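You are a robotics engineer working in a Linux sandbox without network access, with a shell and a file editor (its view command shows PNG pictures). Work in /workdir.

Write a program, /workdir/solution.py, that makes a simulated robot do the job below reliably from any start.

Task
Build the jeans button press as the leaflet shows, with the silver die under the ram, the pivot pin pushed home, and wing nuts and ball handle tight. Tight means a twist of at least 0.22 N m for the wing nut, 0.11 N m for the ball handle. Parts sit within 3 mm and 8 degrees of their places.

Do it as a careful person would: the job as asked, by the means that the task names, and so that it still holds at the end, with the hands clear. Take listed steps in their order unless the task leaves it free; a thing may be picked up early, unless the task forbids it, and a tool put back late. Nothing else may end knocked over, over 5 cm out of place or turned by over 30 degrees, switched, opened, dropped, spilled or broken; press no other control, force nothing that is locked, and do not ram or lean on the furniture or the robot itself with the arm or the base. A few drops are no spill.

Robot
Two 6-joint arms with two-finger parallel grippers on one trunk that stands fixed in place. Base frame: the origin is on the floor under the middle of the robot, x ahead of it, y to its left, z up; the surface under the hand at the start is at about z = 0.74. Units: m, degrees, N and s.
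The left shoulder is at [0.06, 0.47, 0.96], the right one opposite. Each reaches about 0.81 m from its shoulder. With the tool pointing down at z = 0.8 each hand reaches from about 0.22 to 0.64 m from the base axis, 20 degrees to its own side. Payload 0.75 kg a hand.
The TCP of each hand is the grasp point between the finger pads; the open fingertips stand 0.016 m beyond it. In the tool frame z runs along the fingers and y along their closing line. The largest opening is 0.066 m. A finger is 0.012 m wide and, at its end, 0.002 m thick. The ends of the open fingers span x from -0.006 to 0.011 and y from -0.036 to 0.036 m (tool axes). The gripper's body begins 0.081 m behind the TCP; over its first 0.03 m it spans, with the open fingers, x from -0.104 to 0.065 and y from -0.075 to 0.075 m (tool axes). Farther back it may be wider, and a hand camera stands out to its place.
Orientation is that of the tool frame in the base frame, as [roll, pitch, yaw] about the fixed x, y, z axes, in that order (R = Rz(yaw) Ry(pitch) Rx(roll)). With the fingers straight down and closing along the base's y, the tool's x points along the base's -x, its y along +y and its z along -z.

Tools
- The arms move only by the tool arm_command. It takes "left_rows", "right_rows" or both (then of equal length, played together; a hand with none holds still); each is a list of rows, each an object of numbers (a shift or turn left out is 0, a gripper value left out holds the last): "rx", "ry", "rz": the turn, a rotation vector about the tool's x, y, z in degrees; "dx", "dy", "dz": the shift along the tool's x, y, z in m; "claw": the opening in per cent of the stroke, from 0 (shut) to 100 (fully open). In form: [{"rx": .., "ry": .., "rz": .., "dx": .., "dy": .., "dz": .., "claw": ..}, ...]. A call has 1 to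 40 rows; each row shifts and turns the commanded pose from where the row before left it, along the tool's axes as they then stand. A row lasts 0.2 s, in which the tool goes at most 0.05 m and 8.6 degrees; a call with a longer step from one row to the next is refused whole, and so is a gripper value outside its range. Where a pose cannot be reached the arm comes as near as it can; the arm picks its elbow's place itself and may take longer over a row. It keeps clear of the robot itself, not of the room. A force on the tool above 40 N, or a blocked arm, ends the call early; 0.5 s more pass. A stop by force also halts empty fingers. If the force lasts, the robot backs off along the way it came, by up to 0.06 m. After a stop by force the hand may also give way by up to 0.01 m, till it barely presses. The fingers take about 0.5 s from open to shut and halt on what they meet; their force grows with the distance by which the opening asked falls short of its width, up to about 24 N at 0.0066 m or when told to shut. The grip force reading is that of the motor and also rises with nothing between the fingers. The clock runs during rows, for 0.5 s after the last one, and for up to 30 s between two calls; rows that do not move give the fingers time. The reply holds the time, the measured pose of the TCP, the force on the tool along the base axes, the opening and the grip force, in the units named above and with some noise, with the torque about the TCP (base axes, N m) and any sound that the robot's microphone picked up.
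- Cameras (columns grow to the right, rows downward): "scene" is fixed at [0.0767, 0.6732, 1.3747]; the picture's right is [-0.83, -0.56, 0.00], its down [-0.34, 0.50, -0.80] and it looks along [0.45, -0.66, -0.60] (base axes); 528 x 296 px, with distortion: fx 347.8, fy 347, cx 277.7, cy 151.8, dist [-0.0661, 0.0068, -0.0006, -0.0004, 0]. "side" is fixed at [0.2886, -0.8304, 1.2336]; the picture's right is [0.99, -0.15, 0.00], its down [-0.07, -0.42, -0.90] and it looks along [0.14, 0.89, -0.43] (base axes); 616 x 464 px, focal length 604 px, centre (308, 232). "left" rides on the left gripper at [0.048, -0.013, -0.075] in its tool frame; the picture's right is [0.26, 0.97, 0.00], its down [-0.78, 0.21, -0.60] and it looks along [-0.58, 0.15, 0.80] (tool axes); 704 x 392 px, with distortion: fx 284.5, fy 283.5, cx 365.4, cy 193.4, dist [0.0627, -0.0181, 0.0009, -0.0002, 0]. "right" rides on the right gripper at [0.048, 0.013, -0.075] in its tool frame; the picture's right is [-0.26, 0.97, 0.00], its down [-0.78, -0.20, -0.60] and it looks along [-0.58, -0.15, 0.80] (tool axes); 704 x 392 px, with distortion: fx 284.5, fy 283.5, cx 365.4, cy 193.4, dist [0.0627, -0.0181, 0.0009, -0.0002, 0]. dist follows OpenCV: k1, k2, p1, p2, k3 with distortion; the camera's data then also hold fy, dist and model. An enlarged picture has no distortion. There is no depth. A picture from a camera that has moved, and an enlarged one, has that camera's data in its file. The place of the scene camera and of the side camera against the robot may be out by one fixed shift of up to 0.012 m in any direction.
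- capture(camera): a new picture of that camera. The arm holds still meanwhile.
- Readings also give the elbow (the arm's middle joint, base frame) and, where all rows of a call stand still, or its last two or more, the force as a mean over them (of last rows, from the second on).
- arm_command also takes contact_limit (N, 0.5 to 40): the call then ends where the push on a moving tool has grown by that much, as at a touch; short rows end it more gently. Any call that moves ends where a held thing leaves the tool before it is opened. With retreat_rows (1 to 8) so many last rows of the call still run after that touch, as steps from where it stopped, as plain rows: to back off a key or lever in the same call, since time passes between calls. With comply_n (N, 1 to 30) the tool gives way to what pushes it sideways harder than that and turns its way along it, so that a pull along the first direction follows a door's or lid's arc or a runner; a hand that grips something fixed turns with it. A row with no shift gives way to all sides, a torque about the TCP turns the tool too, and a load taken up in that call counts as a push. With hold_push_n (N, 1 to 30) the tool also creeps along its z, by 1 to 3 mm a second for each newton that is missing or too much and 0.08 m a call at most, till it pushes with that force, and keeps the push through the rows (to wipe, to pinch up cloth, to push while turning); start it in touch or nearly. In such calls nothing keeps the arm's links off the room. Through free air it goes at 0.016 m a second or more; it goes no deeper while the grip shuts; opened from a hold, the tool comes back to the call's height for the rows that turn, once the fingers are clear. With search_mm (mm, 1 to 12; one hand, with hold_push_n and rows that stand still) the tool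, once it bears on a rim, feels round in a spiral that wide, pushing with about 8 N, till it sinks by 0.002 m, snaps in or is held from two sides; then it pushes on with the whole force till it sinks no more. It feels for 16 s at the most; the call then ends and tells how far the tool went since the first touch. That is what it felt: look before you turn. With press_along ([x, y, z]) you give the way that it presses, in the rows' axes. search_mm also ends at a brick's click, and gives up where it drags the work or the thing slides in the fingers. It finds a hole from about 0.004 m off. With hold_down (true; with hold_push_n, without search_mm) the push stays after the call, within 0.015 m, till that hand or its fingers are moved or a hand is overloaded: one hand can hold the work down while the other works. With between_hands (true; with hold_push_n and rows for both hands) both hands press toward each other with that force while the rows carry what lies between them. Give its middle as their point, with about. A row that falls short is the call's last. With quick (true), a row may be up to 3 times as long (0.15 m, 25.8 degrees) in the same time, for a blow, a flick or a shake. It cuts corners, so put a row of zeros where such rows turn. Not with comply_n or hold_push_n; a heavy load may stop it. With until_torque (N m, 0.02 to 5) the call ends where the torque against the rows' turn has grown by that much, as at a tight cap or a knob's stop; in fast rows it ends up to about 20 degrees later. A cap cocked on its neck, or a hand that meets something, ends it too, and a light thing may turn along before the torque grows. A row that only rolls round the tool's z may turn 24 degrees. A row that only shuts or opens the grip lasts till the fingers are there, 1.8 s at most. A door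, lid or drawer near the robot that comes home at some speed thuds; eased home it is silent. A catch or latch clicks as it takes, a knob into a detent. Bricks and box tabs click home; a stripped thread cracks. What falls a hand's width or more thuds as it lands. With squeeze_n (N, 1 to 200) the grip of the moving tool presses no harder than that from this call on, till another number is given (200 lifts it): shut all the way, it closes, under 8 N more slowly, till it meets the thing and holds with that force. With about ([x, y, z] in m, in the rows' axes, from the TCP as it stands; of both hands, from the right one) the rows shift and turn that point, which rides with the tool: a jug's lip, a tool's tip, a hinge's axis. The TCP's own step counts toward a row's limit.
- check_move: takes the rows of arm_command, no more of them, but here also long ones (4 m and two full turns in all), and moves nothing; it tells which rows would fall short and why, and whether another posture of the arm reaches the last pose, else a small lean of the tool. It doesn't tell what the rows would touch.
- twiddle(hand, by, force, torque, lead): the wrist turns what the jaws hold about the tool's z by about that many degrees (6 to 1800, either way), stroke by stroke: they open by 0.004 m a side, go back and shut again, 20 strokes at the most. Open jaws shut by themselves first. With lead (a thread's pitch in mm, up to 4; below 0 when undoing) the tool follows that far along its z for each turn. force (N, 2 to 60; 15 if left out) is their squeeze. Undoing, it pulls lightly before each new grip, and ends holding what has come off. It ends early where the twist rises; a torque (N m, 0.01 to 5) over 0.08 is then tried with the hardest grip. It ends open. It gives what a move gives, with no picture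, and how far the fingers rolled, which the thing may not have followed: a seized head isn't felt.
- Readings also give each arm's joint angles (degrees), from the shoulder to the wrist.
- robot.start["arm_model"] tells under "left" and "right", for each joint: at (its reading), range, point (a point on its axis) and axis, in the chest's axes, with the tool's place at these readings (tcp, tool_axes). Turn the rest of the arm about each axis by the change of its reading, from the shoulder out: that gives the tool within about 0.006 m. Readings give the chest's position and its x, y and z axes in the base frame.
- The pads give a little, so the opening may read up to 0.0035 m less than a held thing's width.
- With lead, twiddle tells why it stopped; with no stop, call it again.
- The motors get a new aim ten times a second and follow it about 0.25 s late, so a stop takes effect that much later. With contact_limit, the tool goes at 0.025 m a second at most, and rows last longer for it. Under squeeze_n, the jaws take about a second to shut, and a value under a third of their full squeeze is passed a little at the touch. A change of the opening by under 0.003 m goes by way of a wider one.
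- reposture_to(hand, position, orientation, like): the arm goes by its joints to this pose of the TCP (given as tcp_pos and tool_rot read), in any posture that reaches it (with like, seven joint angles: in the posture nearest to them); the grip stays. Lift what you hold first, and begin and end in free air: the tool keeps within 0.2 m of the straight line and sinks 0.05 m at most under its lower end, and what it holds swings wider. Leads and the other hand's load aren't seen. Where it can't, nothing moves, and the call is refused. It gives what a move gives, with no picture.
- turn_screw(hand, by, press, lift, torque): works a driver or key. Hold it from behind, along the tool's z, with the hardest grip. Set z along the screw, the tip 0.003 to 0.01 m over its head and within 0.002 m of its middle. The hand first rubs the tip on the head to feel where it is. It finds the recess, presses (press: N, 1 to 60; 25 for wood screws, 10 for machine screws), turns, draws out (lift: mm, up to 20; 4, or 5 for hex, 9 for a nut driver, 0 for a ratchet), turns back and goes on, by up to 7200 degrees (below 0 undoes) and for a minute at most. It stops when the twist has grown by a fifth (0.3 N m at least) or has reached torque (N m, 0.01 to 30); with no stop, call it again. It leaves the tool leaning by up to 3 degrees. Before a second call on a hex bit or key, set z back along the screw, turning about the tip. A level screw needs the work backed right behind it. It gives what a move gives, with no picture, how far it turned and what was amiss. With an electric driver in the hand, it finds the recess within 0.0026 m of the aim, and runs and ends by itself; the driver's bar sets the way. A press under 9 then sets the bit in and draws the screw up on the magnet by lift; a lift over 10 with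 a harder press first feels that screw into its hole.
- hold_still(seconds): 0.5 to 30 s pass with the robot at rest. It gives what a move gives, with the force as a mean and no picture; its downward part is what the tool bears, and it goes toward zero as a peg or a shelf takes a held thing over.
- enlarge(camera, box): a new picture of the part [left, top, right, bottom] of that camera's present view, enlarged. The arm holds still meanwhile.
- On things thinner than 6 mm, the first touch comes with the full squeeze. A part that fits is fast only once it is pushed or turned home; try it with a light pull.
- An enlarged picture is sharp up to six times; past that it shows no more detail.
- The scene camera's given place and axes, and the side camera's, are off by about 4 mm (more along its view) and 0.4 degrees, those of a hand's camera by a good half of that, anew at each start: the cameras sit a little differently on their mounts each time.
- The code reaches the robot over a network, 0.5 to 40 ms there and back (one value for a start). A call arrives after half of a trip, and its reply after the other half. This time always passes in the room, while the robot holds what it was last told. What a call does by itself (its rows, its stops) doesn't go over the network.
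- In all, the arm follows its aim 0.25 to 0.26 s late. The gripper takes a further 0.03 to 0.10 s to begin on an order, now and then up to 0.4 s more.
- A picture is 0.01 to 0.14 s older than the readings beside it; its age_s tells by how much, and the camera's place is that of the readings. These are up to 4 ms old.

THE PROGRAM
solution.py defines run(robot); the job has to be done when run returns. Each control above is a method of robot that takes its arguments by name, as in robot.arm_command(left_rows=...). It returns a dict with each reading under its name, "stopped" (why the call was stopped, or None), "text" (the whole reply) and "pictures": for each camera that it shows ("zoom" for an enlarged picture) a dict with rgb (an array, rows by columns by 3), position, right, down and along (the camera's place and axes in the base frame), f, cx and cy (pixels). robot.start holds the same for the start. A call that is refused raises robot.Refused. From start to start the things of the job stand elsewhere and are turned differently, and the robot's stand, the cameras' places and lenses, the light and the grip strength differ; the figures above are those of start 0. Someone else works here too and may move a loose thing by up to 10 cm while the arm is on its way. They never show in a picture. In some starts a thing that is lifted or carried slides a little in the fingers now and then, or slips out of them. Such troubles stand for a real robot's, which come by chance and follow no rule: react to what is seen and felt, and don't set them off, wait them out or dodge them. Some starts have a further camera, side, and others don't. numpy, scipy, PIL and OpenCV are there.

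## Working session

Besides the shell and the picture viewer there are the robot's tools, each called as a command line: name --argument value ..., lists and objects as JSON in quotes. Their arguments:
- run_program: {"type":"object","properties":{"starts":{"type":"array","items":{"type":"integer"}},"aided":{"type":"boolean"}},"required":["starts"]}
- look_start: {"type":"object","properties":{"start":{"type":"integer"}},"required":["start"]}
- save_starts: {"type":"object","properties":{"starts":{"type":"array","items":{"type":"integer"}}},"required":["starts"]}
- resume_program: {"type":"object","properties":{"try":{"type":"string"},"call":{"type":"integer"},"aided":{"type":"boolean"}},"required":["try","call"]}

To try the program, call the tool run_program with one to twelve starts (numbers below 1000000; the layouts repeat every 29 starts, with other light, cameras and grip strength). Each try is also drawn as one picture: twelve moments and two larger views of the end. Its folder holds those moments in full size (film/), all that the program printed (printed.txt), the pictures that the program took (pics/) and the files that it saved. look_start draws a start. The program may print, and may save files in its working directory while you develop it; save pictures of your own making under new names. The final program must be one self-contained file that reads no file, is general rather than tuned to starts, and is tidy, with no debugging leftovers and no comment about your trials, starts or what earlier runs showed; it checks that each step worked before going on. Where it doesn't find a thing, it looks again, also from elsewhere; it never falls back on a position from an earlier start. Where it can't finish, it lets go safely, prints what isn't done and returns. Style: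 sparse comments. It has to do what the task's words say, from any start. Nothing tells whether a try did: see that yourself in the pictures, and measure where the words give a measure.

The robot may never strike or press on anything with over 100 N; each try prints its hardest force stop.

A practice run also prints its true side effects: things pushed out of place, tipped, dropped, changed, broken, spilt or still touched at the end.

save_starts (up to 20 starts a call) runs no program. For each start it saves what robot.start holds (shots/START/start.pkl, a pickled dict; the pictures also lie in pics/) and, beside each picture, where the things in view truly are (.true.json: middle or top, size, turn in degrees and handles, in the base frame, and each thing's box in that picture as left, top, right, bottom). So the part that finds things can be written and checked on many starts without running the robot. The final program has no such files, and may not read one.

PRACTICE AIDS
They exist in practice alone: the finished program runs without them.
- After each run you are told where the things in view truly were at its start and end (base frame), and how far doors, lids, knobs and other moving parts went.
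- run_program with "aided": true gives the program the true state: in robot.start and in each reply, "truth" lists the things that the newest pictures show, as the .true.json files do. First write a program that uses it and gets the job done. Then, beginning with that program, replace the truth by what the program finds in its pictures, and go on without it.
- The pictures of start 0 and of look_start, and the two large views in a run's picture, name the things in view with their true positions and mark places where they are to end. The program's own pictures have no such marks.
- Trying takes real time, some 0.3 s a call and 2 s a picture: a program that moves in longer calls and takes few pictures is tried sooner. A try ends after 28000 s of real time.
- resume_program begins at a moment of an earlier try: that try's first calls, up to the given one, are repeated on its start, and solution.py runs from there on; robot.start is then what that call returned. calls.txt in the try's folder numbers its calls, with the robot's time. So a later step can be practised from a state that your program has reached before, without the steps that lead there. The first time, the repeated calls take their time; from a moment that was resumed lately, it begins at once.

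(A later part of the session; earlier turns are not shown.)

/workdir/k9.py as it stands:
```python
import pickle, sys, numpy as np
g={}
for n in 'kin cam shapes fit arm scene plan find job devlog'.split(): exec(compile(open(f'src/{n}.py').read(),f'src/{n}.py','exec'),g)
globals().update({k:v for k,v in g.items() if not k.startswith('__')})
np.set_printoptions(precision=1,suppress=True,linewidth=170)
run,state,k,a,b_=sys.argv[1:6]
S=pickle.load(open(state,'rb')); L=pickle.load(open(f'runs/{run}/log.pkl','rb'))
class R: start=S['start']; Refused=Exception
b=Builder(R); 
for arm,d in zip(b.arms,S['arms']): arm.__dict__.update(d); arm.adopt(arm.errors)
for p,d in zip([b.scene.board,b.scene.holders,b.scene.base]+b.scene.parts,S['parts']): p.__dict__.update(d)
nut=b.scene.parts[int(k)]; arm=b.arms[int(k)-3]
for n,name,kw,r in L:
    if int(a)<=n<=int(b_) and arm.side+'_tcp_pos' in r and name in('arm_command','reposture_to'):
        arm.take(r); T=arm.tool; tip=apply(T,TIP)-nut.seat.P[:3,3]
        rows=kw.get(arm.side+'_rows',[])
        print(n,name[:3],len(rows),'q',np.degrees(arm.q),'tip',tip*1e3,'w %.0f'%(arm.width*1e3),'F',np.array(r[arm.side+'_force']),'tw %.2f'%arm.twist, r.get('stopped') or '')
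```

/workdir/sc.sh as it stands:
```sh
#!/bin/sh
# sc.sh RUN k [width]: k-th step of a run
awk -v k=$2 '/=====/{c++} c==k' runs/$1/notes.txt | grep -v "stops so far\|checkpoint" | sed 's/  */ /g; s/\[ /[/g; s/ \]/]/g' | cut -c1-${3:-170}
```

run_program --starts '[360,355,367,20,21,22,23,24,25,26,27,28]' --aided false

```text
start 360: the program ran to its end; ended at 1915 s after 1357 calls; force stops 0; side effects: none; picture: runs/043_start360/film.png
truly, at the start (base frame, m): press frame middle [0.419, -0.25, 0.83], turned 76.0 degrees; washer middle [0.322, 0.225, 0.755], turned -90.0 degrees; washer middle [0.322, 0.175, 0.755], turned -90.0 degrees; button die middle [0.669, 0.274, 0.759], turned -168.0 degrees; rivet die middle [0.356, 0.246, 0.759], turned -63.0 degrees; eyelet die middle [0.346, 0.399, 0.759], turned 1.0 degrees; return spring middle [0.278, 0.17, 0.759], turned -155.0 degrees; press ram middle [0.411, 0.452, 0.789], turned 113.0 degrees; press lever middle [0.592, 0.182, 0.756], turned -119.0 degrees; pivot pin middle [0.378, -0.06, 0.754], turned -90.0 degrees; wing nut middle [0.372, 0.133, 0.755], turned 6.0 degrees; wing nut middle [0.438, 0.343, 0.755], turned -7.0 degrees; ball handle middle [0.288, -0.127, 0.763], turned 71.0 degrees; press base middle [0.479, 0.13, 0.765], turned -90.0 degrees; grey project board middle [0.482, 0.13, 0.758], turned -90.0 degrees
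truly, at the end (base frame, m): press frame middle [0.479, 0.118, 0.851], turned -96.0 degrees; washer middle [0.488, 0.202, 0.777], turned 110.0 degrees; washer middle [0.47, 0.033, 0.777], turned 167.0 degrees; button die middle [0.482, 0.147, 0.779], turned -115.0 degrees; rivet die middle [0.437, 0.172, 0.769], turned 147.0 degrees; eyelet die middle [0.431, 0.113, 0.769], turned -139.0 degrees; return spring middle [0.482, 0.147, 0.889], turned -70.0 degrees; press ram middle [0.483, 0.147, 0.871], turned 125.0 degrees; press lever middle [0.566, 0.175, 0.752], turned -103.0 degrees; pivot pin middle [0.378, -0.06, 0.754], turned -90.0 degrees; wing nut middle [0.47, 0.033, 0.787], turned 78.0 degrees; wing nut middle [0.489, 0.202, 0.787], turned -148.0 degrees; ball handle middle [0.288, -0.127, 0.763], turned 71.0 degrees
setback: the brass die is not where it was
setback: stopped in row 12 (left hand): the held thing left the tool; the commanded pose is now the measured one
setback: no way to grip the lever
setback: no way to grip the lever
setback: no way to grip the lever
undone ['lever']

start 355: the program ran to its end; ended at 1819 s after 1181 calls; force stops 0; side effects: none; picture: runs/043_start355/film.png
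truly, at the start (base frame, m): press frame middle [0.475, -0.242, 0.831], turned 151.0 degrees; washer middle [0.272, 0.175, 0.755], turned -90.0 degrees; washer middle [0.272, 0.125, 0.755], turned -90.0 degrees; button die middle [0.46, 0.243, 0.759], turned -143.0 degrees; rivet die middle [0.289, 0.383, 0.759], turned 171.0 degrees; eyelet die middle [0.559, 0.313, 0.759], turned 77.0 degrees; return spring middle [0.605, 0.268, 0.759], turned -88.0 degrees; press ram middle [0.577, 0.11, 0.789], turned 12.0 degrees; press lever middle [0.458, -0.071, 0.756], turned -178.0 degrees; pivot pin middle [0.328, -0.11, 0.754], turned -90.0 degrees; wing nut middle [0.362, 0.244, 0.755], turned -54.0 degrees; wing nut middle [0.568, -0.008, 0.755], turned 127.0 degrees; ball handle middle [0.314, -0.31, 0.757], turned 38.0 degrees; press base middle [0.429, 0.08, 0.765], turned -90.0 degrees; grey project board middle [0.432, 0.08, 0.758], turned -90.0 degrees
truly, at the end (base frame, m): press frame middle [0.44, 0.076, 0.851], turned -90.0 degrees; washer middle [0.439, 0.16, 0.777], turned 58.0 degrees; washer middle [0.441, -0.01, 0.777], turned 161.0 degrees; button die middle [0.439, 0.105, 0.779], turned -9.0 degrees; rivet die middle [0.392, 0.125, 0.769], turned 4.0 degrees; eyelet die middle [0.393, 0.065, 0.769], turned -148.0 degrees; return spring middle [0.44, 0.106, 0.889], turned -134.0 degrees; press ram middle [0.44, 0.106, 0.871], turned -1.0 degrees; press lever middle [0.439, 0.115, 0.924], turned -89.0 degrees; pivot pin middle [0.432, 0.047, 0.924], turned -87.0 degrees; wing nut middle [0.439, 0.16, 0.787], turned 26.0 degrees; wing nut middle [0.441, -0.01, 0.787], turned -59.0 degrees; ball handle middle [0.438, 0.187, 0.94], turned -24.0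 degrees
undone []

start 367: the program ran to its end; ended at 2285 s after 1239 calls; force stops 2, the hardest at 40 N; side effects: none; picture: runs/043_start367/film.png
truly, at the start (base frame, m): press frame middle [0.597, -0.316, 0.831], turned 91.0 degrees; washer middle [0.372, 0.075, 0.755], turned -90.0 degrees; washer middle [0.372, 0.025, 0.755], turned -90.0 degrees; button die middle [0.406, 0.258, 0.757], turned -91.0 degrees; rivet die middle [0.585, 0.197, 0.759], turned -126.0 degrees; eyelet die middle [0.404, 0.127, 0.759], turned 80.0 degrees; return spring middle [0.589, 0.343, 0.753], turned -48.0 degrees; press ram middle [0.646, -0.078, 0.789], turned 16.0 degrees; press lever middle [0.434, -0.022, 0.756], turned -90.0 degrees; pivot pin middle [0.428, -0.21, 0.754], turned -90.0 degrees; wing nut middle [0.536, 0.187, 0.755], turned 129.0 degrees; wing nut middle [0.337, -0.383, 0.749], turned 104.0 degrees; ball handle middle [0.392, -0.109, 0.763], turned -130.0 degrees; press base middle [0.529, -0.02, 0.765], turned -90.0 degrees; grey project board middle [0.532, -0.02, 0.758], turned -90.0 degrees
truly, at the end (base frame, m): press frame middle [0.513, -0.037, 0.855], turned -114.0 degrees; washer middle [0.537, 0.045, 0.782], turned -33.0 degrees; washer middle [0.469, -0.111, 0.782], turned -140.0 degrees; button die middle [0.362, 0.209, 0.759], turned -117.0 degrees; rivet die middle [0.664, 0.27, 0.759], turned -91.0 degrees; eyelet die middle [0.423, 0.149, 0.759], turned -86.0 degrees; return spring middle [0.363, 0.268, 0.759], turned -171.0 degrees; press ram middle [0.675, -0.246, 0.755], turned -55.0 degrees; press lever middle [0.417, -0.022, 0.752], turned -91.0 degrees; pivot pin middle [0.428, -0.21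, 0.754], turned -90.0 degrees; wing nut middle [0.539, 0.044, 0.792], turned 49.0 degrees; wing nut middle [0.47, -0.112, 0.792], turned 92.0 degrees; ball handle middle [0.375, -0.101, 0.763], turned -130.0 degrees
setback: stopped (right hand): the force on the tool passed its limit at 40 N (the readings are from after the stop); the commanded pose is now the measured one
setback: stopped (right hand): the force on the tool passed its limit at 40 N (the readings are from after the stop); the commanded pose is now the measured one
setback: the press is not where it was
setback: the base is not to be seen
setback: the base is not to be seen
setback: the base is not to be seen
setback: the base is not to be seen
setback: the press is not where it was
setback: the base is not to be seen
setback: the base is not to be seen
setback: the base is not to be seen
setback: the base is not to be seen
setback: the base is not to be seen
setback: the base is not to be seen
setback: the press is not where it was
setback: the base is not to be seen
setback: the base is not to be seen
setback: the base is not to be seen
setback: the base is not to be seen
setback: the base is not to be seen
setback: the base is not to be seen
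setback: the press is not where it was
setback: the base is not to be seen
setback: the base is not to be seen
setback: the base is not to be seen
setback: the base is not to be seen
setback: the base is not to be seen
setback: the base is not to be seen
setback: the press is not where it was
setback: the base is not to be seen
setback: the base is not to be seen
setback: the base is not to be seen
setback: the base is not to be seen
setback: the base is not to be seen
setback: the base is not to be seen
setback: the press is not where it was
setback: stopped in row 11 (right hand): the held thing left the tool; the commanded pose is now the measured one
setback: the base is not to be seen
setback: the base is not to be seen
setback: the base is not to be seen
setback: the base is not to be seen
setback: the base is not to be seen
setback: the lever is not where it was
setback: the base is not to be seen
setback: the base is not to be seen
setback: the base is not to be seen
setback: the base is not to be seen
setback: the base is not to be seen
setback: the base is not to be seen
undone ['wing nut', 'silver die', 'brass die', 'black die', 'spring', 'ram', 'lever']

start 20: the program ran to its end; ended at 2289 s after 1509 calls; force stops 0; side effects: none; picture: runs/043_start20/film.png
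truly, at the start (base frame, m): press frame middle [0.64, -0.09, 0.831], turned -103.0 degrees; washer middle [0.322, 0.125, 0.755], turned -90.0 degrees; washer middle [0.322, 0.075, 0.755], turned -90.0 degrees; button die middle [0.643, 0.206, 0.759], turned -154.0 degrees; rivet die middle [0.553, 0.239, 0.759], turned -79.0 degrees; eyelet die middle [0.29, 0.29, 0.759], turned 15.0 degrees; return spring middle [0.617, 0.292, 0.759], turned -151.0 degrees; press ram middle [0.421, 0.236, 0.789], turned 53.0 degrees; press lever middle [0.528, -0.292, 0.756], turned 134.0 degrees; pivot pin middle [0.378, -0.16, 0.754], turned -90.0 degrees; wing nut middle [0.365, 0.162, 0.755], turned -136.0 degrees; wing nut middle [0.384, -0.304, 0.755], turned 100.0 degrees; ball handle middle [0.302, -0.26, 0.763], turned -57.0 degrees; press base middle [0.479, 0.03, 0.765], turned -90.0 degrees; grey project board middle [0.482, 0.03, 0.758], turned -90.0 degrees
truly, at the end (base frame, m): press frame middle [0.475, 0.013, 0.851], turned -97.0 degrees; washer middle [0.485, 0.098, 0.777], turned 76.0 degrees; washer middle [0.464, -0.071, 0.777], turned -106.0 degrees; button die middle [0.479, 0.042, 0.779], turned 124.0 degrees; rivet die middle [0.433, 0.07, 0.769], turned -116.0 degrees; eyelet die middle [0.426, 0.01, 0.769], turned -94.0 degrees; return spring middle [0.478, 0.043, 0.889], turned 175.0 degrees; press ram middle [0.479, 0.043, 0.871], turned -131.0 degrees; press lever middle [0.481, 0.052, 0.924], turned -97.0 degrees; pivot pin middle [0.463, -0.015, 0.924], turned -95.0 degrees; wing nut middle [0.485, 0.098, 0.787], turned -146.0 degrees; wing nut middle [0.464, -0.071, 0.787], turned 101.0 degrees; ball handle middle [0.314, -0.032, 0.764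], turned 49.0 degrees
setback: the ball is not where it was
setback: the ball is not to be found
undone ['ball']

start 21: the program ran to its end; ended at 2536 s after 1683 calls; force stops 0; side effects: none; picture: runs/043_start21/film.png
truly, at the start (base frame, m): press frame middle [0.529, -0.334, 0.831], turned 31.0 degrees; washer middle [0.372, 0.075, 0.755], turned -90.0 degrees; washer middle [0.372, 0.025, 0.755], turned -90.0 degrees; button die middle [0.335, 0.261, 0.759], turned 175.0 degrees; rivet die middle [0.648, 0.141, 0.759], turned 65.0 degrees; eyelet die middle [0.712, 0.195, 0.759], turned -113.0 degrees; return spring middle [0.682, 0.349, 0.753], turned -58.0 degrees; press ram middle [0.567, 0.165, 0.789], turned 59.0 degrees; press lever middle [0.434, -0.022, 0.756], turned -90.0 degrees; pivot pin middle [0.428, -0.21, 0.754], turned -90.0 degrees; wing nut middle [0.576, -0.19, 0.755], turned 20.0 degrees; wing nut middle [0.373, -0.2, 0.755], turned -171.0 degrees; ball handle middle [0.35, -0.121, 0.763], turned -44.0 degrees; press base middle [0.529, -0.02, 0.765], turned -90.0 degrees; grey project board middle [0.532, -0.02, 0.758], turned -90.0 degrees
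truly, at the end (base frame, m): press frame middle [0.541, -0.024, 0.851], turned -91.0 degrees; washer middle [0.541, 0.06, 0.777], turned -62.0 degrees; washer middle [0.54, -0.109, 0.777], turned -81.0 degrees; button die middle [0.541, 0.006, 0.779], turned 24.0 degrees; rivet die middle [0.648, 0.141, 0.759], turned 65.0 degrees; eyelet die middle [0.492, -0.033, 0.769], turned -110.0 degrees; return spring middle [0.542, 0.006, 0.889], turned -111.0 degrees; press ram middle [0.541, 0.007, 0.871], turned -34.0 degrees; press lever middle [0.54, 0.016, 0.924], turned -90.0 degrees; pivot pin middle [0.532, -0.052, 0.924], turned -88.0 degrees; wing nut middle [0.54, 0.061, 0.787], turned 61.0 degrees; wing nut middle [0.54, -0.109, 0.787], turned 107.0 degrees; ball handle middle [0.54, 0.088, 0.94], turned -17.0 degrees
setback: no way to grip the brass die
setback: no way to grip the brass die
setback: no way to grip the brass die
undone ['brass die']

start 22: the program ran to its end; ended at 1900 s after 1245 calls; force stops 0; side effects: none; picture: runs/043_start22/film.png
truly, at the start (base frame, m): press frame middle [0.598, -0.313, 0.831], turned -40.0 degrees; washer middle [0.322, 0.025, 0.755], turned -90.0 degrees; washer middle [0.322, -0.025, 0.755], turned -90.0 degrees; button die middle [0.606, -0.039, 0.759], turned -103.0 degrees; rivet die middle [0.461, 0.093, 0.759], turned 114.0 degrees; eyelet die middle [0.56, -0.067, 0.759], turned 82.0 degrees; return spring middle [0.384, 0.312, 0.753], turned 67.0 degrees; press ram middle [0.653, 0.174, 0.789], turned 126.0 degrees; press lever middle [0.381, -0.039, 0.756], turned -86.0 degrees; pivot pin middle [0.378, -0.26, 0.754], turned -90.0 degrees; wing nut middle [0.29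, 0.159, 0.755], turned 95.0 degrees; wing nut middle [0.321, -0.071, 0.755], turned 23.0 degrees; ball handle middle [0.457, -0.307, 0.763], turned 74.0 degrees; press base middle [0.479, -0.07, 0.765], turned -90.0 degrees; grey project board middle [0.482, -0.07, 0.758], turned -90.0 degrees
truly, at the end (base frame, m): press frame middle [0.484, -0.071, 0.851], turned -90.0 degrees; washer middle [0.484, 0.013, 0.777], turned -33.0 degrees; washer middle [0.485, -0.157, 0.777], turned -91.0 degrees; button die middle [0.485, -0.04, 0.779], turned -103.0 degrees; rivet die middle [0.437, -0.021, 0.769], turned 113.0 degrees; eyelet die middle [0.437, -0.081, 0.769], turned -13.0 degrees; return spring middle [0.485, -0.04, 0.889], turned -163.0 degrees; press ram middle [0.484, -0.041, 0.871], turned 37.0 degrees; press lever middle [0.484, -0.031, 0.924], turned -90.0 degrees; pivot pin middle [0.476, -0.099, 0.924], turned -89.0 degrees; wing nut middle [0.484, 0.014, 0.787], turned -155.0 degrees; wing nut middle [0.485, -0.156, 0.787], turned -69.0 degrees; ball handle middle [0.484, 0.041, 0.94], turned 122.0 degrees
undone []

start 23: the program ran to its end; ended at 1711 s after 1110 calls; force stops 0; side effects: none; picture: runs/043_start23/film.png
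truly, at the start (base frame, m): press frame middle [0.551, -0.23, 0.831], turned 140.0 degrees; washer middle [0.322, 0.175, 0.755], turned -90.0 degrees; washer middle [0.322, 0.125, 0.755], turned -90.0 degrees; button die middle [0.388, 0.447, 0.753], turned 160.0 degrees; rivet die middle [0.644, 0.302, 0.759], turned 32.0 degrees; eyelet die middle [0.312, 0.232, 0.759], turned 13.0 degrees; return spring middle [0.543, 0.279, 0.759], turned 124.0 degrees; press ram middle [0.577, 0.387, 0.789], turned -65.0 degrees; press lever middle [0.594, 0.002, 0.756], turned -107.0 degrees; pivot pin middle [0.378, -0.11, 0.754], turned -90.0 degrees; wing nut middle [0.394, 0.279, 0.755], turned -70.0 degrees; wing nut middle [0.367, -0.019, 0.755], turned 100.0 degrees; ball handle middle [0.305, -0.032, 0.763], turned -38.0 degrees; press base middle [0.479, 0.08, 0.765], turned -90.0 degrees; grey project board middle [0.482, 0.08, 0.758], turned -90.0 degrees
truly, at the end (base frame, m): press frame middle [0.484, 0.076, 0.851], turned -95.0 degrees; washer middle [0.491, 0.16, 0.777], turned -65.0 degrees; washer middle [0.475, -0.01, 0.777], turned -96.0 degrees; button die middle [0.486, 0.105, 0.779], turned -25.0 degrees; rivet die middle [0.44, 0.129, 0.769], turned 60.0 degrees; eyelet die middle [0.435, 0.07, 0.769], turned -108.0 degrees; return spring middle [0.487, 0.106, 0.889], turned 150.0 degrees; press ram middle [0.487, 0.106, 0.871], turned -101.0 degrees; press lever middle [0.487, 0.115, 0.924], turned -95.0 degrees; pivot pin middle [0.473, 0.048, 0.924], turned -93.0 degrees; wing nut middle [0.491, 0.16, 0.787], turned 17.0 degrees; wing nut middle [0.476, -0.01, 0.787], turned -80.0 degrees; ball handle middle [0.494, 0.187, 0.94], turned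 -15.0 degrees
undone []

start 24: the program ran to its end; ended at 1901 s after 1238 calls; force stops 0; side effects: none; picture: runs/043_start24/film.png
truly, at the start (base frame, m): press frame middle [0.474, -0.313, 0.831], turned 28.0 degrees; washer middle [0.322, 0.075, 0.755], turned -90.0 degrees; washer middle [0.322, 0.025, 0.755], turned -90.0 degrees; button die middle [0.652, 0.098, 0.759], turned 127.0 degrees; rivet die middle [0.372, 0.126, 0.759], turned -95.0 degrees; eyelet die middle [0.34, 0.262, 0.759], turned -99.0 degrees; return spring middle [0.43, 0.197, 0.759], turned 163.0 degrees; press ram middle [0.569, -0.104, 0.789], turned 174.0 degrees; press lever middle [0.575, 0.031, 0.756], turned 93.0 degrees; pivot pin middle [0.378, -0.21, 0.754], turned -90.0 degrees; wing nut middle [0.316, 0.154, 0.755], turned -65.0 degrees; wing nut middle [0.333, -0.4, 0.749], turned 31.0 degrees; ball handle middle [0.473, -0.19, 0.763], turned 36.0 degrees; press base middle [0.479, -0.02, 0.765], turned -90.0 degrees; grey project board middle [0.482, -0.02, 0.758], turned -90.0 degrees
truly, at the end (base frame, m): press frame middle [0.492, -0.023, 0.851], turned -90.0 degrees; washer middle [0.492, 0.062, 0.777], turned 92.0 degrees; washer middle [0.491, -0.108, 0.777], turned -93.0 degrees; button die middle [0.492, 0.007, 0.779], turned 142.0 degrees; rivet die middle [0.444, 0.027, 0.769], turned 95.0 degrees; eyelet die middle [0.444, -0.033, 0.769], turned 99.0 degrees; return spring middle [0.492, 0.008, 0.889], turned -63.0 degrees; press ram middle [0.492, 0.008, 0.871], turned 113.0 degrees; press lever middle [0.492, 0.017, 0.924], turned -90.0 degrees; pivot pin middle [0.483, -0.052, 0.924], turned -89.0 degrees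; wing nut middle [0.492, 0.062, 0.787], turned 41.0 degrees; wing nut middle [0.491, -0.108, 0.787], turned 120.0 degrees; ball handle middle [0.491, 0.089, 0.939], turned -6.0 degrees
undone []

start 25: the program ran to its end; ended at 1886 s after 1221 calls; force stops 0; side effects: none; picture: runs/043_start25/film.png
truly, at the start (base frame, m): press frame middle [0.42, -0.25, 0.83], turned 82.0 degrees; washer middle [0.322, 0.225, 0.755], turned -90.0 degrees; washer middle [0.322, 0.175, 0.755], turned -90.0 degrees; button die middle [0.391, 0.45, 0.759], turned -30.0 degrees; rivet die middle [0.389, 0.302, 0.759], turned 164.0 degrees; eyelet die middle [0.39, 0.217, 0.759], turned -135.0 degrees; return spring middle [0.63, 0.226, 0.759], turned 165.0 degrees; press ram middle [0.461, 0.448, 0.789], turned 23.0 degrees; press lever middle [0.6, 0.008, 0.756], turned -91.0 degrees; pivot pin middle [0.378, -0.06, 0.754], turned -90.0 degrees; wing nut middle [0.308, -0.074, 0.755], turned -79.0 degrees; wing nut middle [0.28, 0.01, 0.755], turned 163.0 degrees; ball handle middle [0.327, -0.265, 0.757], turned -14.0 degrees; press base middle [0.479, 0.13, 0.765], turned -90.0 degrees; grey project board middle [0.482, 0.13, 0.758], turned -90.0 degrees
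truly, at the end (base frame, m): press frame middle [0.476, 0.137, 0.851], turned -99.0 degrees; washer middle [0.489, 0.222, 0.777], turned 99.0 degrees; washer middle [0.464, 0.054, 0.777], turned 162.0 degrees; button die middle [0.481, 0.167, 0.779], turned 87.0 degrees; rivet die middle [0.436, 0.193, 0.769], turned 4.0 degrees; eyelet die middle [0.427, 0.134, 0.769], turned 18.0 degrees; return spring middle [0.48, 0.167, 0.889], turned 94.0 degrees; press ram middle [0.481, 0.167, 0.871], turned -179.0 degrees; press lever middle [0.483, 0.176, 0.924], turned -99.0 degrees; pivot pin middle [0.464, 0.11, 0.924], turned -90.0 degrees; wing nut middle [0.464, 0.053, 0.787], turned -143.0 degrees; wing nut middle [0.489, 0.221, 0.787], turned -149.0 degrees; ball handle middle [0.494, 0.247, 0.94], turned 22.0 degrees
undone []

start 26: the program ran to its end; ended at 2176 s after 1450 calls; force stops 0; side effects: none; picture: runs/043_start26/film.png
truly, at the start (base frame, m): press frame middle [0.487, -0.26, 0.831], turned -162.0 degrees; washer middle [0.372, 0.125, 0.755], turned -90.0 degrees; washer middle [0.372, 0.075, 0.755], turned -90.0 degrees; button die middle [0.68, 0.192, 0.759], turned -31.0 degrees; rivet die middle [0.503, 0.358, 0.759], turned -10.0 degrees; eyelet die middle [0.511, 0.246, 0.759], turned -10.0 degrees; return spring middle [0.613, 0.397, 0.753], turned -150.0 degrees; press ram middle [0.629, -0.04, 0.789], turned -31.0 degrees; press lever middle [0.36, -0.058, 0.756], turned 82.0 degrees; pivot pin middle [0.428, -0.16, 0.754], turned -90.0 degrees; wing nut middle [0.653, -0.109, 0.755], turned -116.0 degrees; wing nut middle [0.39, 0.18, 0.755], turned 34.0 degrees; ball handle middle [0.327, -0.245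, 0.763], turned 134.0 degrees; press base middle [0.529, 0.03, 0.765], turned -90.0 degrees; grey project board middle [0.532, 0.03, 0.758], turned -90.0 degrees
truly, at the end (base frame, m): press frame middle [0.524, 0.023, 0.851], turned -95.0 degrees; washer middle [0.531, 0.108, 0.777], turned 105.0 degrees; washer middle [0.517, -0.063, 0.777], turned -174.0 degrees; button die middle [0.527, 0.053, 0.779], turned -70.0 degrees; rivet die middle [0.48, 0.077, 0.769], turned 166.0 degrees; eyelet die middle [0.475, 0.016, 0.769], turned 96.0 degrees; return spring middle [0.526, 0.053, 0.889], turned 130.0 degrees; press ram middle [0.526, 0.053, 0.871], turned -68.0 degrees; press lever middle [0.527, 0.062, 0.924], turned -96.0 degrees; pivot pin middle [0.513, -0.005, 0.924], turned -93.0 degrees; wing nut middle [0.517, -0.062, 0.787], turned 19.0 degrees; wing nut middle [0.531, 0.107, 0.787], turned 49.0 degrees; ball handle middle [0.534, 0.133, 0.939], turned 135.0 degrees
setback: the ball is not quite in its place
setback: the ball does not go in
setback: the ball has not stayed as it was put down
undone []

start 27: the program ran to its end; ended at 1770 s after 1207 calls; force stops 0; side effects: none; picture: runs/043_start27/film.png
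truly, at the start (base frame, m): press frame middle [0.459, -0.338, 0.831], turned 29.0 degrees; washer middle [0.322, 0.075, 0.755], turned -90.0 degrees; washer middle [0.322, 0.025, 0.755], turned -90.0 degrees; button die middle [0.66, 0.213, 0.759], turned 74.0 degrees; rivet die middle [0.612, 0.294, 0.759], turned -38.0 degrees; eyelet die middle [0.377, 0.12, 0.759], turned 70.0 degrees; return spring middle [0.499, 0.294, 0.759], turned -3.0 degrees; press ram middle [0.427, 0.169, 0.789], turned 59.0 degrees; press lever middle [0.384, -0.022, 0.756], turned -90.0 degrees; pivot pin middle [0.378, -0.21, 0.754], turned -90.0 degrees; wing nut middle [0.355, 0.228, 0.755], turned 156.0 degrees; wing nut middle [0.368, -0.173, 0.755], turned -1.0 degrees; ball handle middle [0.442, -0.185, 0.763], turned -116.0 degrees; press base middle [0.479, -0.02, 0.765], turned -90.0 degrees; grey project board middle [0.482, -0.02, 0.758], turned -90.0 degrees
truly, at the end (base frame, m): press frame middle [0.49, -0.02, 0.851], turned -91.0 degrees; washer middle [0.491, 0.065, 0.777], turned 87.0 degrees; washer middle [0.487, -0.105, 0.777], turned -92.0 degrees; button die middle [0.491, 0.01, 0.779], turned 57.0 degrees; rivet die middle [0.443, 0.031, 0.769], turned 8.0 degrees; eyelet die middle [0.441, -0.029, 0.769], turned -24.0 degrees; return spring middle [0.491, 0.011, 0.889], turned 115.0 degrees; press ram middle [0.491, 0.01, 0.871], turned 172.0 degrees; press lever middle [0.491, 0.019, 0.924], turned -92.0 degrees; pivot pin middle [0.481, -0.049, 0.924], turned -91.0 degrees; wing nut middle [0.491, 0.065, 0.787], turned 32.0 degrees; wing nut middle [0.487, -0.105, 0.787], turned -67.0 degrees; ball handle middle [0.494, 0.091, 0.94], turned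 -174.0 degrees
undone []

start 28: the program ran to its end; ended at 1864 s after 1310 calls; force stops 0; side effects: none; picture: runs/043_start28/film.png
truly, at the start (base frame, m): press frame middle [0.421, -0.342, 0.831], turned -10.0 degrees; washer middle [0.322, 0.025, 0.755], turned -90.0 degrees; washer middle [0.322, -0.025, 0.755], turned -90.0 degrees; button die middle [0.383, 0.275, 0.753], turned -55.0 degrees; rivet die middle [0.375, 0.053, 0.759], turned -113.0 degrees; eyelet die middle [0.555, 0.161, 0.759], turned 163.0 degrees; return spring middle [0.36, 0.015, 0.759], turned -72.0 degrees; press ram middle [0.448, 0.084, 0.789], turned -110.0 degrees; press lever middle [0.649, -0.074, 0.756], turned -103.0 degrees; pivot pin middle [0.378, -0.26, 0.754], turned -90.0 degrees; wing nut middle [0.416, -0.462, 0.749], turned 179.0 degrees; wing nut middle [0.392, -0.122, 0.755], turned -80.0 degrees; ball handle middle [0.492, -0.466, 0.757], turned 160.0 degrees; press base middle [0.479, -0.07, 0.765], turned -90.0 degrees; grey project board middle [0.482, -0.07, 0.758], turned -90.0 degrees
truly, at the end (base frame, m): press frame middle [0.489, -0.072, 0.851], turned -90.0 degrees; washer middle [0.488, 0.013, 0.777], turned -30.0 degrees; washer middle [0.49, -0.158, 0.777], turned -95.0 degrees; button die middle [0.489, -0.042, 0.779], turned 95.0 degrees; rivet die middle [0.44, -0.022, 0.769], turned -168.0 degrees; eyelet die middle [0.441, -0.083, 0.769], turned -154.0 degrees; return spring middle [0.489, -0.042, 0.889], turned -91.0 degrees; press ram middle [0.489, -0.042, 0.871], turned -66.0 degrees; press lever middle [0.489, -0.033, 0.924], turned -90.0 degrees; pivot pin middle [0.481, -0.101, 0.924],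 turned -90.0 degrees; wing nut middle [0.489, -0.157, 0.787], turned 123.0 degrees; wing nut middle [0.489, 0.013, 0.787], turned -55.0 degrees; ball handle middle [0.489, 0.039, 0.94], turned -121.0 degrees
setback: stopped in row 7 (right hand): the arm was blocked; the commanded pose is now the measured one
undone []
```

```bash
cd /workdir; echo "--- 367"; grep -n "=====" runs/043_start367/notes.txt | head -7; ./sc.sh 043_start367 5 190 | head -50
```

```text
--- 367
33:[64] ===== frame clock 65
59:[170] ===== washer clock 235
76:[208] ===== washer clock 288
93:[252] ===== wing nut clock 342
180:[443] ===== wing nut clock 625
561:[753] ===== silver die clock 1152
709:[843] ===== brass die clock 1355
[443] ===== wing nut clock 625
[443] plan wing nut right ((0, 0, 7), (0, 1, 0)) 30 1 2.77 True
[443] go left 1 [14.3 -31.6 121.7 0.7 91.4 -1.]
[444] go right 1 [40.4 22. 124.9 -35.4 55. -40.7]
[447] fit wing nut [0.4 0. -0.] [-0.1 -0. -0.3] 0.676 231 1
[456] width 12.2 of 14 off [-0.3 1.2 -0.3]
[458] gauge wing nut [-0. -0. -0.3] [0.3 0.5 -0.4] 0.795 3
[458] go right 2 [27.8 51.5 60.6 30.1 59.4 99.4]
[461] gauge wing nut [-0.1 -0. -0.1] [0. 0.7 -0.] 0.785 3
[463] aim [1. 0.4 0.1] [-0.4 0.8 -0.] 0.828 307 1
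[463] aim base [-0. -0.5 0.1] [0. -0. 0.] 0.968 281
[471] SETBACK stopped (right hand): the force on the tool passed its limit at 40 N (the readings are from after the stop); the commanded pose is now the measured one 
[475] pull [0. 0. 8.] moved [3.2 2.7 13.5] seen 13.5
[476] followed -0.000138 0.724 259 before 0.755
[477] go right 1 [22. 51.1 65.9 -0.7 94.9 -1.5]
[479] gauge wing nut [-0.2 0.2 0.] [-0.6 0.2 -0.2] 0.691 3
[484] press 1.7/8.6 1.9/1.9 2.7/-0.1 2.7/-0.3 2.5/-0.3 turn [0.2 -0.6 -0.2]
[486] let go [0. 0.4 0.] 38
[488] fit wing nut [-2.6 -0.6 0.2] [-0. 0.1 -0.2] 0.693 233 1
[488] plan wing nut right ((0, 0, 12.5), (1, 0, 0)) 30 1 1.56 True
[488] go right 1 [5.6 34. 97.8 32. 62.9 52.6]
[491] fit wing nut [0.4 0.4 0.2] [0.1 0.1 0.2] 0.7 230 1
[500] width 32.8 of 33.6 off [-0.3 -0. 0.8]
[502] gauge wing nut [0.2 0.1 -0.1] [0.4 0.9 0.8] 0.695 3
[502] go right 1 [27.8 52.1 58.7 29.5 61.2 100.7]
[504] gauge wing nut [0.1 0.1 -0.4] [-0.1 -2. -0.2] 0.682 3
[506] aim [1.6 1.2 0.4] [-0.9 0.8 0.3] 0.727 483 1
[506] aim base [-0.1 -0.3 0.] [0.1 -0. -0.1] 0.965 334
[515] SETBACK stopped (right hand): the force on the tool passed its limit at 40 N (the readings are from after the stop); the commanded pose is now the measured one 
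[519] pull [0. 0. 8.] moved [2.2 0.6 9.7] seen 9.69
[520] followed 0.00453 0.764 325 before 0.788
[521] go right 2 [28.6 36.8 93.8 -2.4 81.3 -4.3]
[523] gauge wing nut [-1. 0. 0.4] [0. 1.6 1.1] 0.718 3
[529] press 1.5/10.0 0.7/4.7 0.1/2.5 0.4/0.3 0.5/0.2 0.5/0.2 turn [-0. -0.1 0.3]
[531] let go [0.1 0.8 -0.3] 57.6
[533] fit wing nut [-0.2 0.1 -0.1] [-0. 0.1 -2.1] 0.714 234 1
[533] plan wing nut right ((0, 0, 12.5), (1, 0, 0)) 50 1 2.68 True
[533] go right 1 [28.1 57.4 63.8 -1.6 110.9 -3.1]
[536] fit wing nut [0.1 0. 0.2] [0. -0.1 0.1] 0.644 226 1
[543] width 32.8 of 33.6 off [-0.5 -0.4 0.3]
[545] gauge wing nut [0.4 0.1 -0.2] [0.1 0.3 0.4] 0.669 3
[545] go right 3 [22.5 52.1 68.4 57.3 57.2 75.5]
[547] gauge wing nut [0.1 -0. -0.2] [-0.2 -0.4 -0.2] 0.648 3
[549] aim [0.8 0.7 1.] [-0.6 0.4 0.4] 0.636 519 1
[549] aim base [-0.2 -0.7 0.] [0.2 0. -0.3] 0.91 371
[573] probe 4.3/8.8T 1.5/7.7T 1.7/8.0T 1.2/8.5T 1.0/8.3T 0.9/8.1 0.1/5.2 1.3/4.9T 1.1/3.3T 1.0/3.2T 0.3/3.0 0.3/2.1 0.5/1.4 0.2/-0.1 0.3/-0.1 0.3/-0.0 0.3/-0.0W 0.3/-0.1W 0.2/0.1W 0.1/-0.2W 
[573] start thread 42
[576] pull [0. 0. 8.] moved [-2. -0.2 0.2] seen 0.186
[579] let go [0.5 0. 1.2] 53.6
[581] fit wing nut [-0. -0.1 1.2] [-0. 0.1 0.9] 0.675 225 1
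```

```bash
cd /workdir && echo "--- 360"; ./sc.sh 043_start360 11 190 | head -40; echo "--- 21"; grep -E "brass" runs/043_start21/notes.txt | sed 's/  */ /g' | cut -c1-170 | head -24; echo "--- 20"; ./sc.sh 043_start20 13 190 | grep -v " go " | head -50
```

```text
--- 360
[1036] ===== lever clock 1485
[1036] plan lever left ((10, 0, 12), (0, 1, 0)) -10 1 2.24 True
[1036] go left 2 [-25.6 50.2 59.6 -11.8 58.2 80.5]
[1039] fit lever [0.9 1. -0.7] [0.5 0.6 0.2] 0.897 160 1
[1052] width 11.6 of 11.6 off [-0.6 1.7 -0.8]
[1054] gauge lever [0.2 -0.2 0.1] [0.2 0.9 -0.1] 0.877 1
[1054] go left 3 [-33.2 32.5 59.5 -11.7 82.7 61.3]
[1055] >> arm_command stopped in row 12 (left hand): the held thing left the tool; the commanded pose is now the measured one heard: thud | stopped in row 12 (left hand): the held thing left
[1055] SETBACK stopped in row 12 (left hand): the held thing left the tool; the commanded pose is now the measured one 
[1059] go left 1 [13.6 -31.4 121. -2.7 90. -5.9]
[1060] go left 1 [-33.7 20.5 87.3 -1.5 56.6 8.1]
[1063] go left 1 [-1.2 40.9 59.3 -46.7 86.4 -139.2]
[1066] lever (0, 0) [array([4., 41.]), array([4., 31.])]
[1066] lever (90, 0) [array([14., 69.]), array([4., 24.])]
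[1066] seek 0 4 missing [] doubtful [] 0
[1066] SETBACK no way to grip the lever 
[1067] go left 1 [13.6 -31.4 121. -2.7 90. -5.9]
[1068] go left 1 [-22.9 30.1 75.9 -12.9 61.6 53.3]
[1071] go left 3 [-60.7 35.4 74. 38.6 75.4 -90.8]
[1074] lever (0, 0) [array([2., 28.]), array([1., 32.])]
[1074] lever (90, 0) [array([2., 32.]), array([2., 26.])]
[1074] lever (-90, 0) [array([3., 28.]), array([4., 43.])]
[1074] seek 0 4 missing [] doubtful [] 0
[1074] SETBACK no way to grip the lever 
[1075] go left 2 [13.6 -31.4 121. -2.7 90. -5.9]
[1076] go left 1 [-23.5 31.1 74.1 -12.7 62.2 52.5]
[1079] go left 3 [-60.8 36.9 71.2 38.4 76.4 -90.1]
[1082] lever (0, 0) [array([3., 29.]), array([2., 28.])]
[1082] lever (90, 0) [array([4., 66.]), array([3., 44.])]
[1082] lever (-90, 0) [array([2., 28.]), array([2., 26.])]
[1082] seek 0 4 missing [] doubtful [] 0
[1082] SETBACK no way to grip the lever 
[1083] go left 2 [13.6 -31.4 121. -2.7 90. -5.9]
[1084] go left 1 [-22.9 30.3 75.5 -12.8 61.7 53.2]
[1087] go left 3 [-60.6 35.6 73.5 38.6 75.5 -90.6]
[1090] lever (0, 0) [array([3., 31.]), array([2., 29.])]
[1090] lever (90, 0) [array([2., 32.]), array([2., 26.])]
[1090] lever (-90, 0) [array([2., 28.]), array([3., 39.])]
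[1090] seek 0 4 missing ['lever'] doubtful [] 0
[1090] go left 1 [-9.1 -28. 133.7 -3.3 76.7 3.5]
--- 21
[64] seek 0 42 missing ['brass die'] doubtful ['black die'] 4
[97] found brass die [646.7 141.1 758. ] 1 0.281 rival 0 
[97] stage? brass die inf inf
[851] ===== brass die clock 1256
[851] SETBACK no way to grip the brass die 
[860] found brass die [646.9 140.8 758.3] 1 0.15 rival 0.126 DOUBT
[860] seek 0 4 missing [] doubtful ['brass die'] 0
[860] SETBACK no way to grip the brass die 
[868] found brass die [646.8 141.1 758.7] 1 0.145 rival 0.124 DOUBT
[868] seek 0 4 missing [] doubtful ['brass die'] 0
[868] SETBACK no way to grip the brass die 
[876] seek 0 4 missing ['brass die'] doubtful [] 4
[888] seek 1 12 missing ['brass die'] doubtful [] 4
[900] seek 2 20 missing ['brass die'] doubtful [] 4
[906] seek 3 24 missing ['brass die'] doubtful [] 4
[965] seek 4 66 missing ['brass die'] doubtful [] 4
[1025] seek 0 42 missing ['brass die'] doubtful [] 4
[1052] seek 1 58 missing ['brass die'] doubtful [] 4
[1072] seek 2 70 missing ['brass die'] doubtful [] 4
[1078] seek 3 74 missing ['brass die'] doubtful [] 4
[1683] UNDONE ['brass die']
--- 20
[1155] ===== ball clock 1606
[1155] plan ball right ((0, 0, 21.5), (0, 1, 0)) 0 1 2.94 False
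[1159] fit ball [0.6 0.4 -0.6] [0. -0. -0.9] 0.791 141 1
[1165] width 29.6 of 32 off [-0.6 0.7 -0.3]
[1167] gauge ball [-0.6 -0.3 0.2] [-0.2 -8.9 -0.1] 0.786 3
[1169] gauge ball [0. -0. 0.] [-0.2 -0.4 -0.] 0.807 3
[1176] press 1.9/10.3 1.0/4.5 1.3/1.8 2.2/0.7 1.6/-0.7 1.7/-0.7 1.8/-0.7 turn [-0.4 0.1 -0.2]
[1180] fit ball [0.9 -1.6 -1.3] [-0.1 0.1 0.9] 0.809 142 1
[1180] plan ball left ((0, 0, 21.5), (0, 1, 0)) 30 1 0.196 True
[1184] fit ball [-1.5 10.5 -0.1] [-0. 0. 4.1] 0.154 147 7
[1184] SETBACK the ball is not where it was 
[1192] seek 0 4 missing ['ball'] doubtful [] 4
[1213] seek 1 16 missing ['ball'] doubtful [] 4
[1229] seek 2 24 missing ['ball'] doubtful [] 4
[1242] seek 3 32 missing ['ball'] doubtful [] 4
[1248] seek 4 36 missing ['ball'] doubtful [] 4
[1307] seek 0 42 missing ['ball'] doubtful [] 4
[1336] seek 1 58 missing ['ball'] doubtful [] 4
[1342] seek 2 62 missing ['ball'] doubtful [] 4
[1350] seek 3 66 missing ['ball'] doubtful [] 4
[1409] seek 4 108 missing ['ball'] doubtful [] 4
[1409] SETBACK the ball is not to be found 
[1470] found ball [325.2 -42.4 760.1] 0.36 0.166 rival 0.0948 DOUBT
[1470] seek 0 42 missing [] doubtful ['ball'] 0
[1477] seek 1 46 missing ['ball'] doubtful [] 4
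[1497] seek 2 58 missing ['ball'] doubtful [] 4
[1498] OVERTIME
[1498] FAILED mount
```

```bash
cd /workdir && export OMP_NUM_THREADS=1; python k9.py 043_start367 runs/043_start367/state_3.pkl 4 458 475 | cut -c1-170; python k9.py 043_start367 runs/043_start367/state_3.pkl 4 502 519 | cut -c1-170; ./sc.sh 043_start367 5 190 | sed -n 50,90p | grep -v "watch\|aim base"
```

```text
459 arm 40 q [28.  50.7 61.  29.9 59.5 99.4] tip [-1.6  2.7 29. ] w 12 F [-2.7 -0.7  1. ] tw 0.00 
460 arm 1 q [28.  50.9 61.  29.9 59.5 99.5] tip [-1.9  2.7 27.1] w 12 F [-3.9 -2.   1.1] tw -0.00 
464 arm 4 q [ 28.1  52.8  58.4  28.2  61.  101.3] tip [ 0.2  1.8 19.2] w 12 F [-6.3 -3.1  0.7] tw -0.02 
465 rep 0 q [ 28.1  52.9  58.3  28.1  60.3 101.9] tip [ 3.4  2.3 18.9] w 12 F [-4.2 -2.7  1. ] tw -0.03 
466 rep 0 q [ 28.1  53.   58.2  28.1  60.2 102. ] tip [ 3.7  2.5 17.8] w 12 F [-7.  -3.4 -0.3] tw -0.03 
467 rep 0 q [ 28.1  53.   58.2  28.1  60.1 102. ] tip [ 3.8  2.5 17.5] w 12 F [0.9 1.  0.9] tw 0.02 
468 rep 0 q [ 28.1  53.4  57.5  28.1  61.3 102. ] tip [ 1.8  2.5 16.8] w 12 F [-6.5 -2.2 -0.2] tw -0.01 
469 rep 0 q [ 28.1  53.4  57.6  27.9  60.9 101.9] tip [ 2.9  2.2 16.4] w 12 F [0.  0.5 1.1] tw 0.01 
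470 rep 0 q [ 28.1  53.6  57.6  27.7  61.  101.8] tip [ 2.4  1.5 14.3] w 12 F [-0.3  0.3  1.5] tw 0.00 
471 rep 0 q [ 28.2  53.9  57.8  27.8  60.8 101.6] tip [ 0.9  1.7 10.8] w 12 F [-3.4  0.5 -3.3] tw 0.01 stopped (right hand): the force on the tool passed its limit at 40 
472 rep 0 q [ 28.2  53.8  57.8  27.7  60.9 101.9] tip [ 0.7  1.5 10.7] w 12 F [-1.  -2.   1.2] tw 0.03 
473 arm 1 q [ 28.3  53.8  57.8  27.6  60.8 102. ] tip [ 0.5  1.8 10.7] w 12 F [-1.7 -1.6 -0.7] tw -0.02 
475 arm 4 q [ 28.4  53.   56.8  27.1  61.7 102.8] tip [ 3.7  4.4 24.2] w 12 F [ 4.8  2.2 -1.9] tw 0.01 
503 arm 11 q [ 27.9  52.   58.8  29.4  61.4 100.8] tip [-0.3  3.4 27.6] w 33 F [-5.5 -2.9  1.4] tw 0.02 
507 arm 4 q [27.7 52.4 59.2 30.6 60.  99.1] tip [ 1.9  4.7 23.1] w 33 F [1.8 0.5 1.4] tw 0.01 
508 rep 0 q [27.7 52.4 59.4 30.4 59.5 99.6] tip [ 2.8  3.8 21.4] w 33 F [-0.1 -0.3  1.3] tw -0.02 
509 rep 0 q [27.7 52.4 59.4 30.4 59.5 99.7] tip [ 2.9  3.6 21.2] w 33 F [-1.8 -1.7 -0.3] tw 0.01 
510 rep 0 q [27.8 52.5 59.6 30.5 58.7 99.9] tip [ 4.3  4.2 20. ] w 33 F [-0.1 -0.4  0.3] tw -0.00 
511 rep 0 q [27.7 52.4 59.8 30.7 58.6 99.8] tip [ 4.   3.9 19.3] w 33 F [0.7 0.  1.1] tw 0.04 
512 rep 0 q [27.7 52.5 59.8 30.7 58.5 99.8] tip [ 4.1  4.  18.6] w 33 F [1.5 0.5 2.1] tw 0.01 
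513 rep 0 q [27.7 52.6 59.9 30.7 58.6 99.7] tip [ 3.3  3.7 17.2] w 33 F [1.  0.8 1.1] tw 0.04 
514 rep 0 q [27.7 52.7 59.9 30.7 58.7 99.6] tip [ 3.2  3.6 16.9] w 33 F [-0.6 -0.2  1.6] tw 0.04 
515 rep 0 q [27.7 52.9 59.9 30.8 58.9 99.2] tip [ 1.3  3.5 14.7] w 33 F [-2.9 -1.2 -4.2] tw 0.08 stopped (right hand): the force on the tool passed its limit at 40 N (the
516 rep 0 q [27.7 52.8 59.9 30.9 58.9 99.1] tip [ 1.2  3.5 14.7] w 33 F [ 3.   2.3 -0.4] tw 0.02 
517 arm 1 q [27.7 52.8 60.  30.9 58.9 99.2] tip [ 1.2  3.5 14.7] w 33 F [3.3 1.7 0. ] tw 0.02 
519 arm 4 q [27.7 52.1 59.4 30.4 59.6 99.8] tip [ 3.3  4.1 24.4] w 33 F [ 4.   2.1 -0.6] tw 0.02 
[581] fit wing nut [-0. -0.1 1.2] [-0. 0.1 0.9] 0.675 225 1
[581] Fork right 30 270 -20 3.35 slope 0.171
[581] go right 2 [26.4 48.4 61.5 29.6 61.7 -60.4]
[585] aim [0.2 -0.1 -0.3] [0.1 -0.1 0.2] 0.762 370 1
[586] fit wing nut [-0. -0.1 0.6] [-0.2 -0. -0.4] 0.591 217 15
[593] stroke 0 from 34.9 by 195 twist 0.08 width 20.9 miss [1. -1.9 -4.3] tilt 28.1
[597] aim [0.2 1.9 0.7] [-0.9 0.2 0.1] 0.732 506 1
[598] fit wing nut [-0.3 -0.2 -0.3] [0.4 -0. -2.9] 0.63 231 15
[598] lag -3.05 turns 0.556
[602] stroke 1 from 16.1 by 214 twist 0.16 width 20.9 miss [1.9 -0.8 -4.3] tilt 28.9
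[608] stroke 2 from 13 by 217 twist 0.06 width 21.2 miss [0.1 -1. -2.2] tilt 29.1
[614] stroke 3 from 13 by 217 twist 0.07 width 21.2 miss [0.3 -1.1 -2.4] tilt 29.1
[620] stroke 4 from 13 by 217 twist 0.02 width 21.2 miss [-0.7 -0.5 -2.1] tilt 28.2
[624] aim [0.5 1. 0.6] [-0.9 0.2 0.2] 0.737 494 1
[625] fit wing nut [0.1 -0.1 -0.3] [0.3 -0.2 -7.5] 0.627 229 1
[625] lag -7.55 turns 2.55
[630] stroke 5 from 20.5 by 209 twist 0.11 width 21.2 miss [-0.6 -0.4 -2.5] tilt 30.1
[636] stroke 6 from 13 by 217 twist 0.17 width 19.8 miss [-3.7 7.3 -5.4] tilt 27.9
[640] aim [0.4 0.9 0.8] [-0.9 0.2 0.3] 0.75 479 1
[641] fit wing nut [0. 0. 0.2] [0.2 -0. 34.1] 0.65 233 1
[641] lag 34.1 turns 3.53
[646] stroke 7 from 0 by 230 twist 0.05 width 21.2 miss [-0.4 -0.9 -2.2] tilt 30.8
[652] stroke 8 from 13 by 217 twist 0.11 width 20.9 miss [2.3 -1.1 -3.8] tilt 29
[656] aim [0.5 1. 0.6] [-1. 0.2 0.2] 0.724 483 1
[657] fit wing nut [-0.1 -0.1 -0.2] [0.2 1.5 173.7] 0.577 229 15
[657] lag -6.34 turns 4.62
[663] stroke 9 from 19.3 by 211 twist 0.10 width 21.2 miss [0.8 -1.5 -3.] tilt 30.5
[670] stroke 10 near from 13 by 217 twist -0.01 width 21.2 miss [1.5 -0.6 -4.6] tilt 28.1
[674] aim [0.7 1.2 1.] [-0.9 0.2 0.3] 0.736 495 1
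[675] fit wing nut [-0.3 -0. 0.7] [0.2 -0.2 -3.7] 0.567 227 15
```

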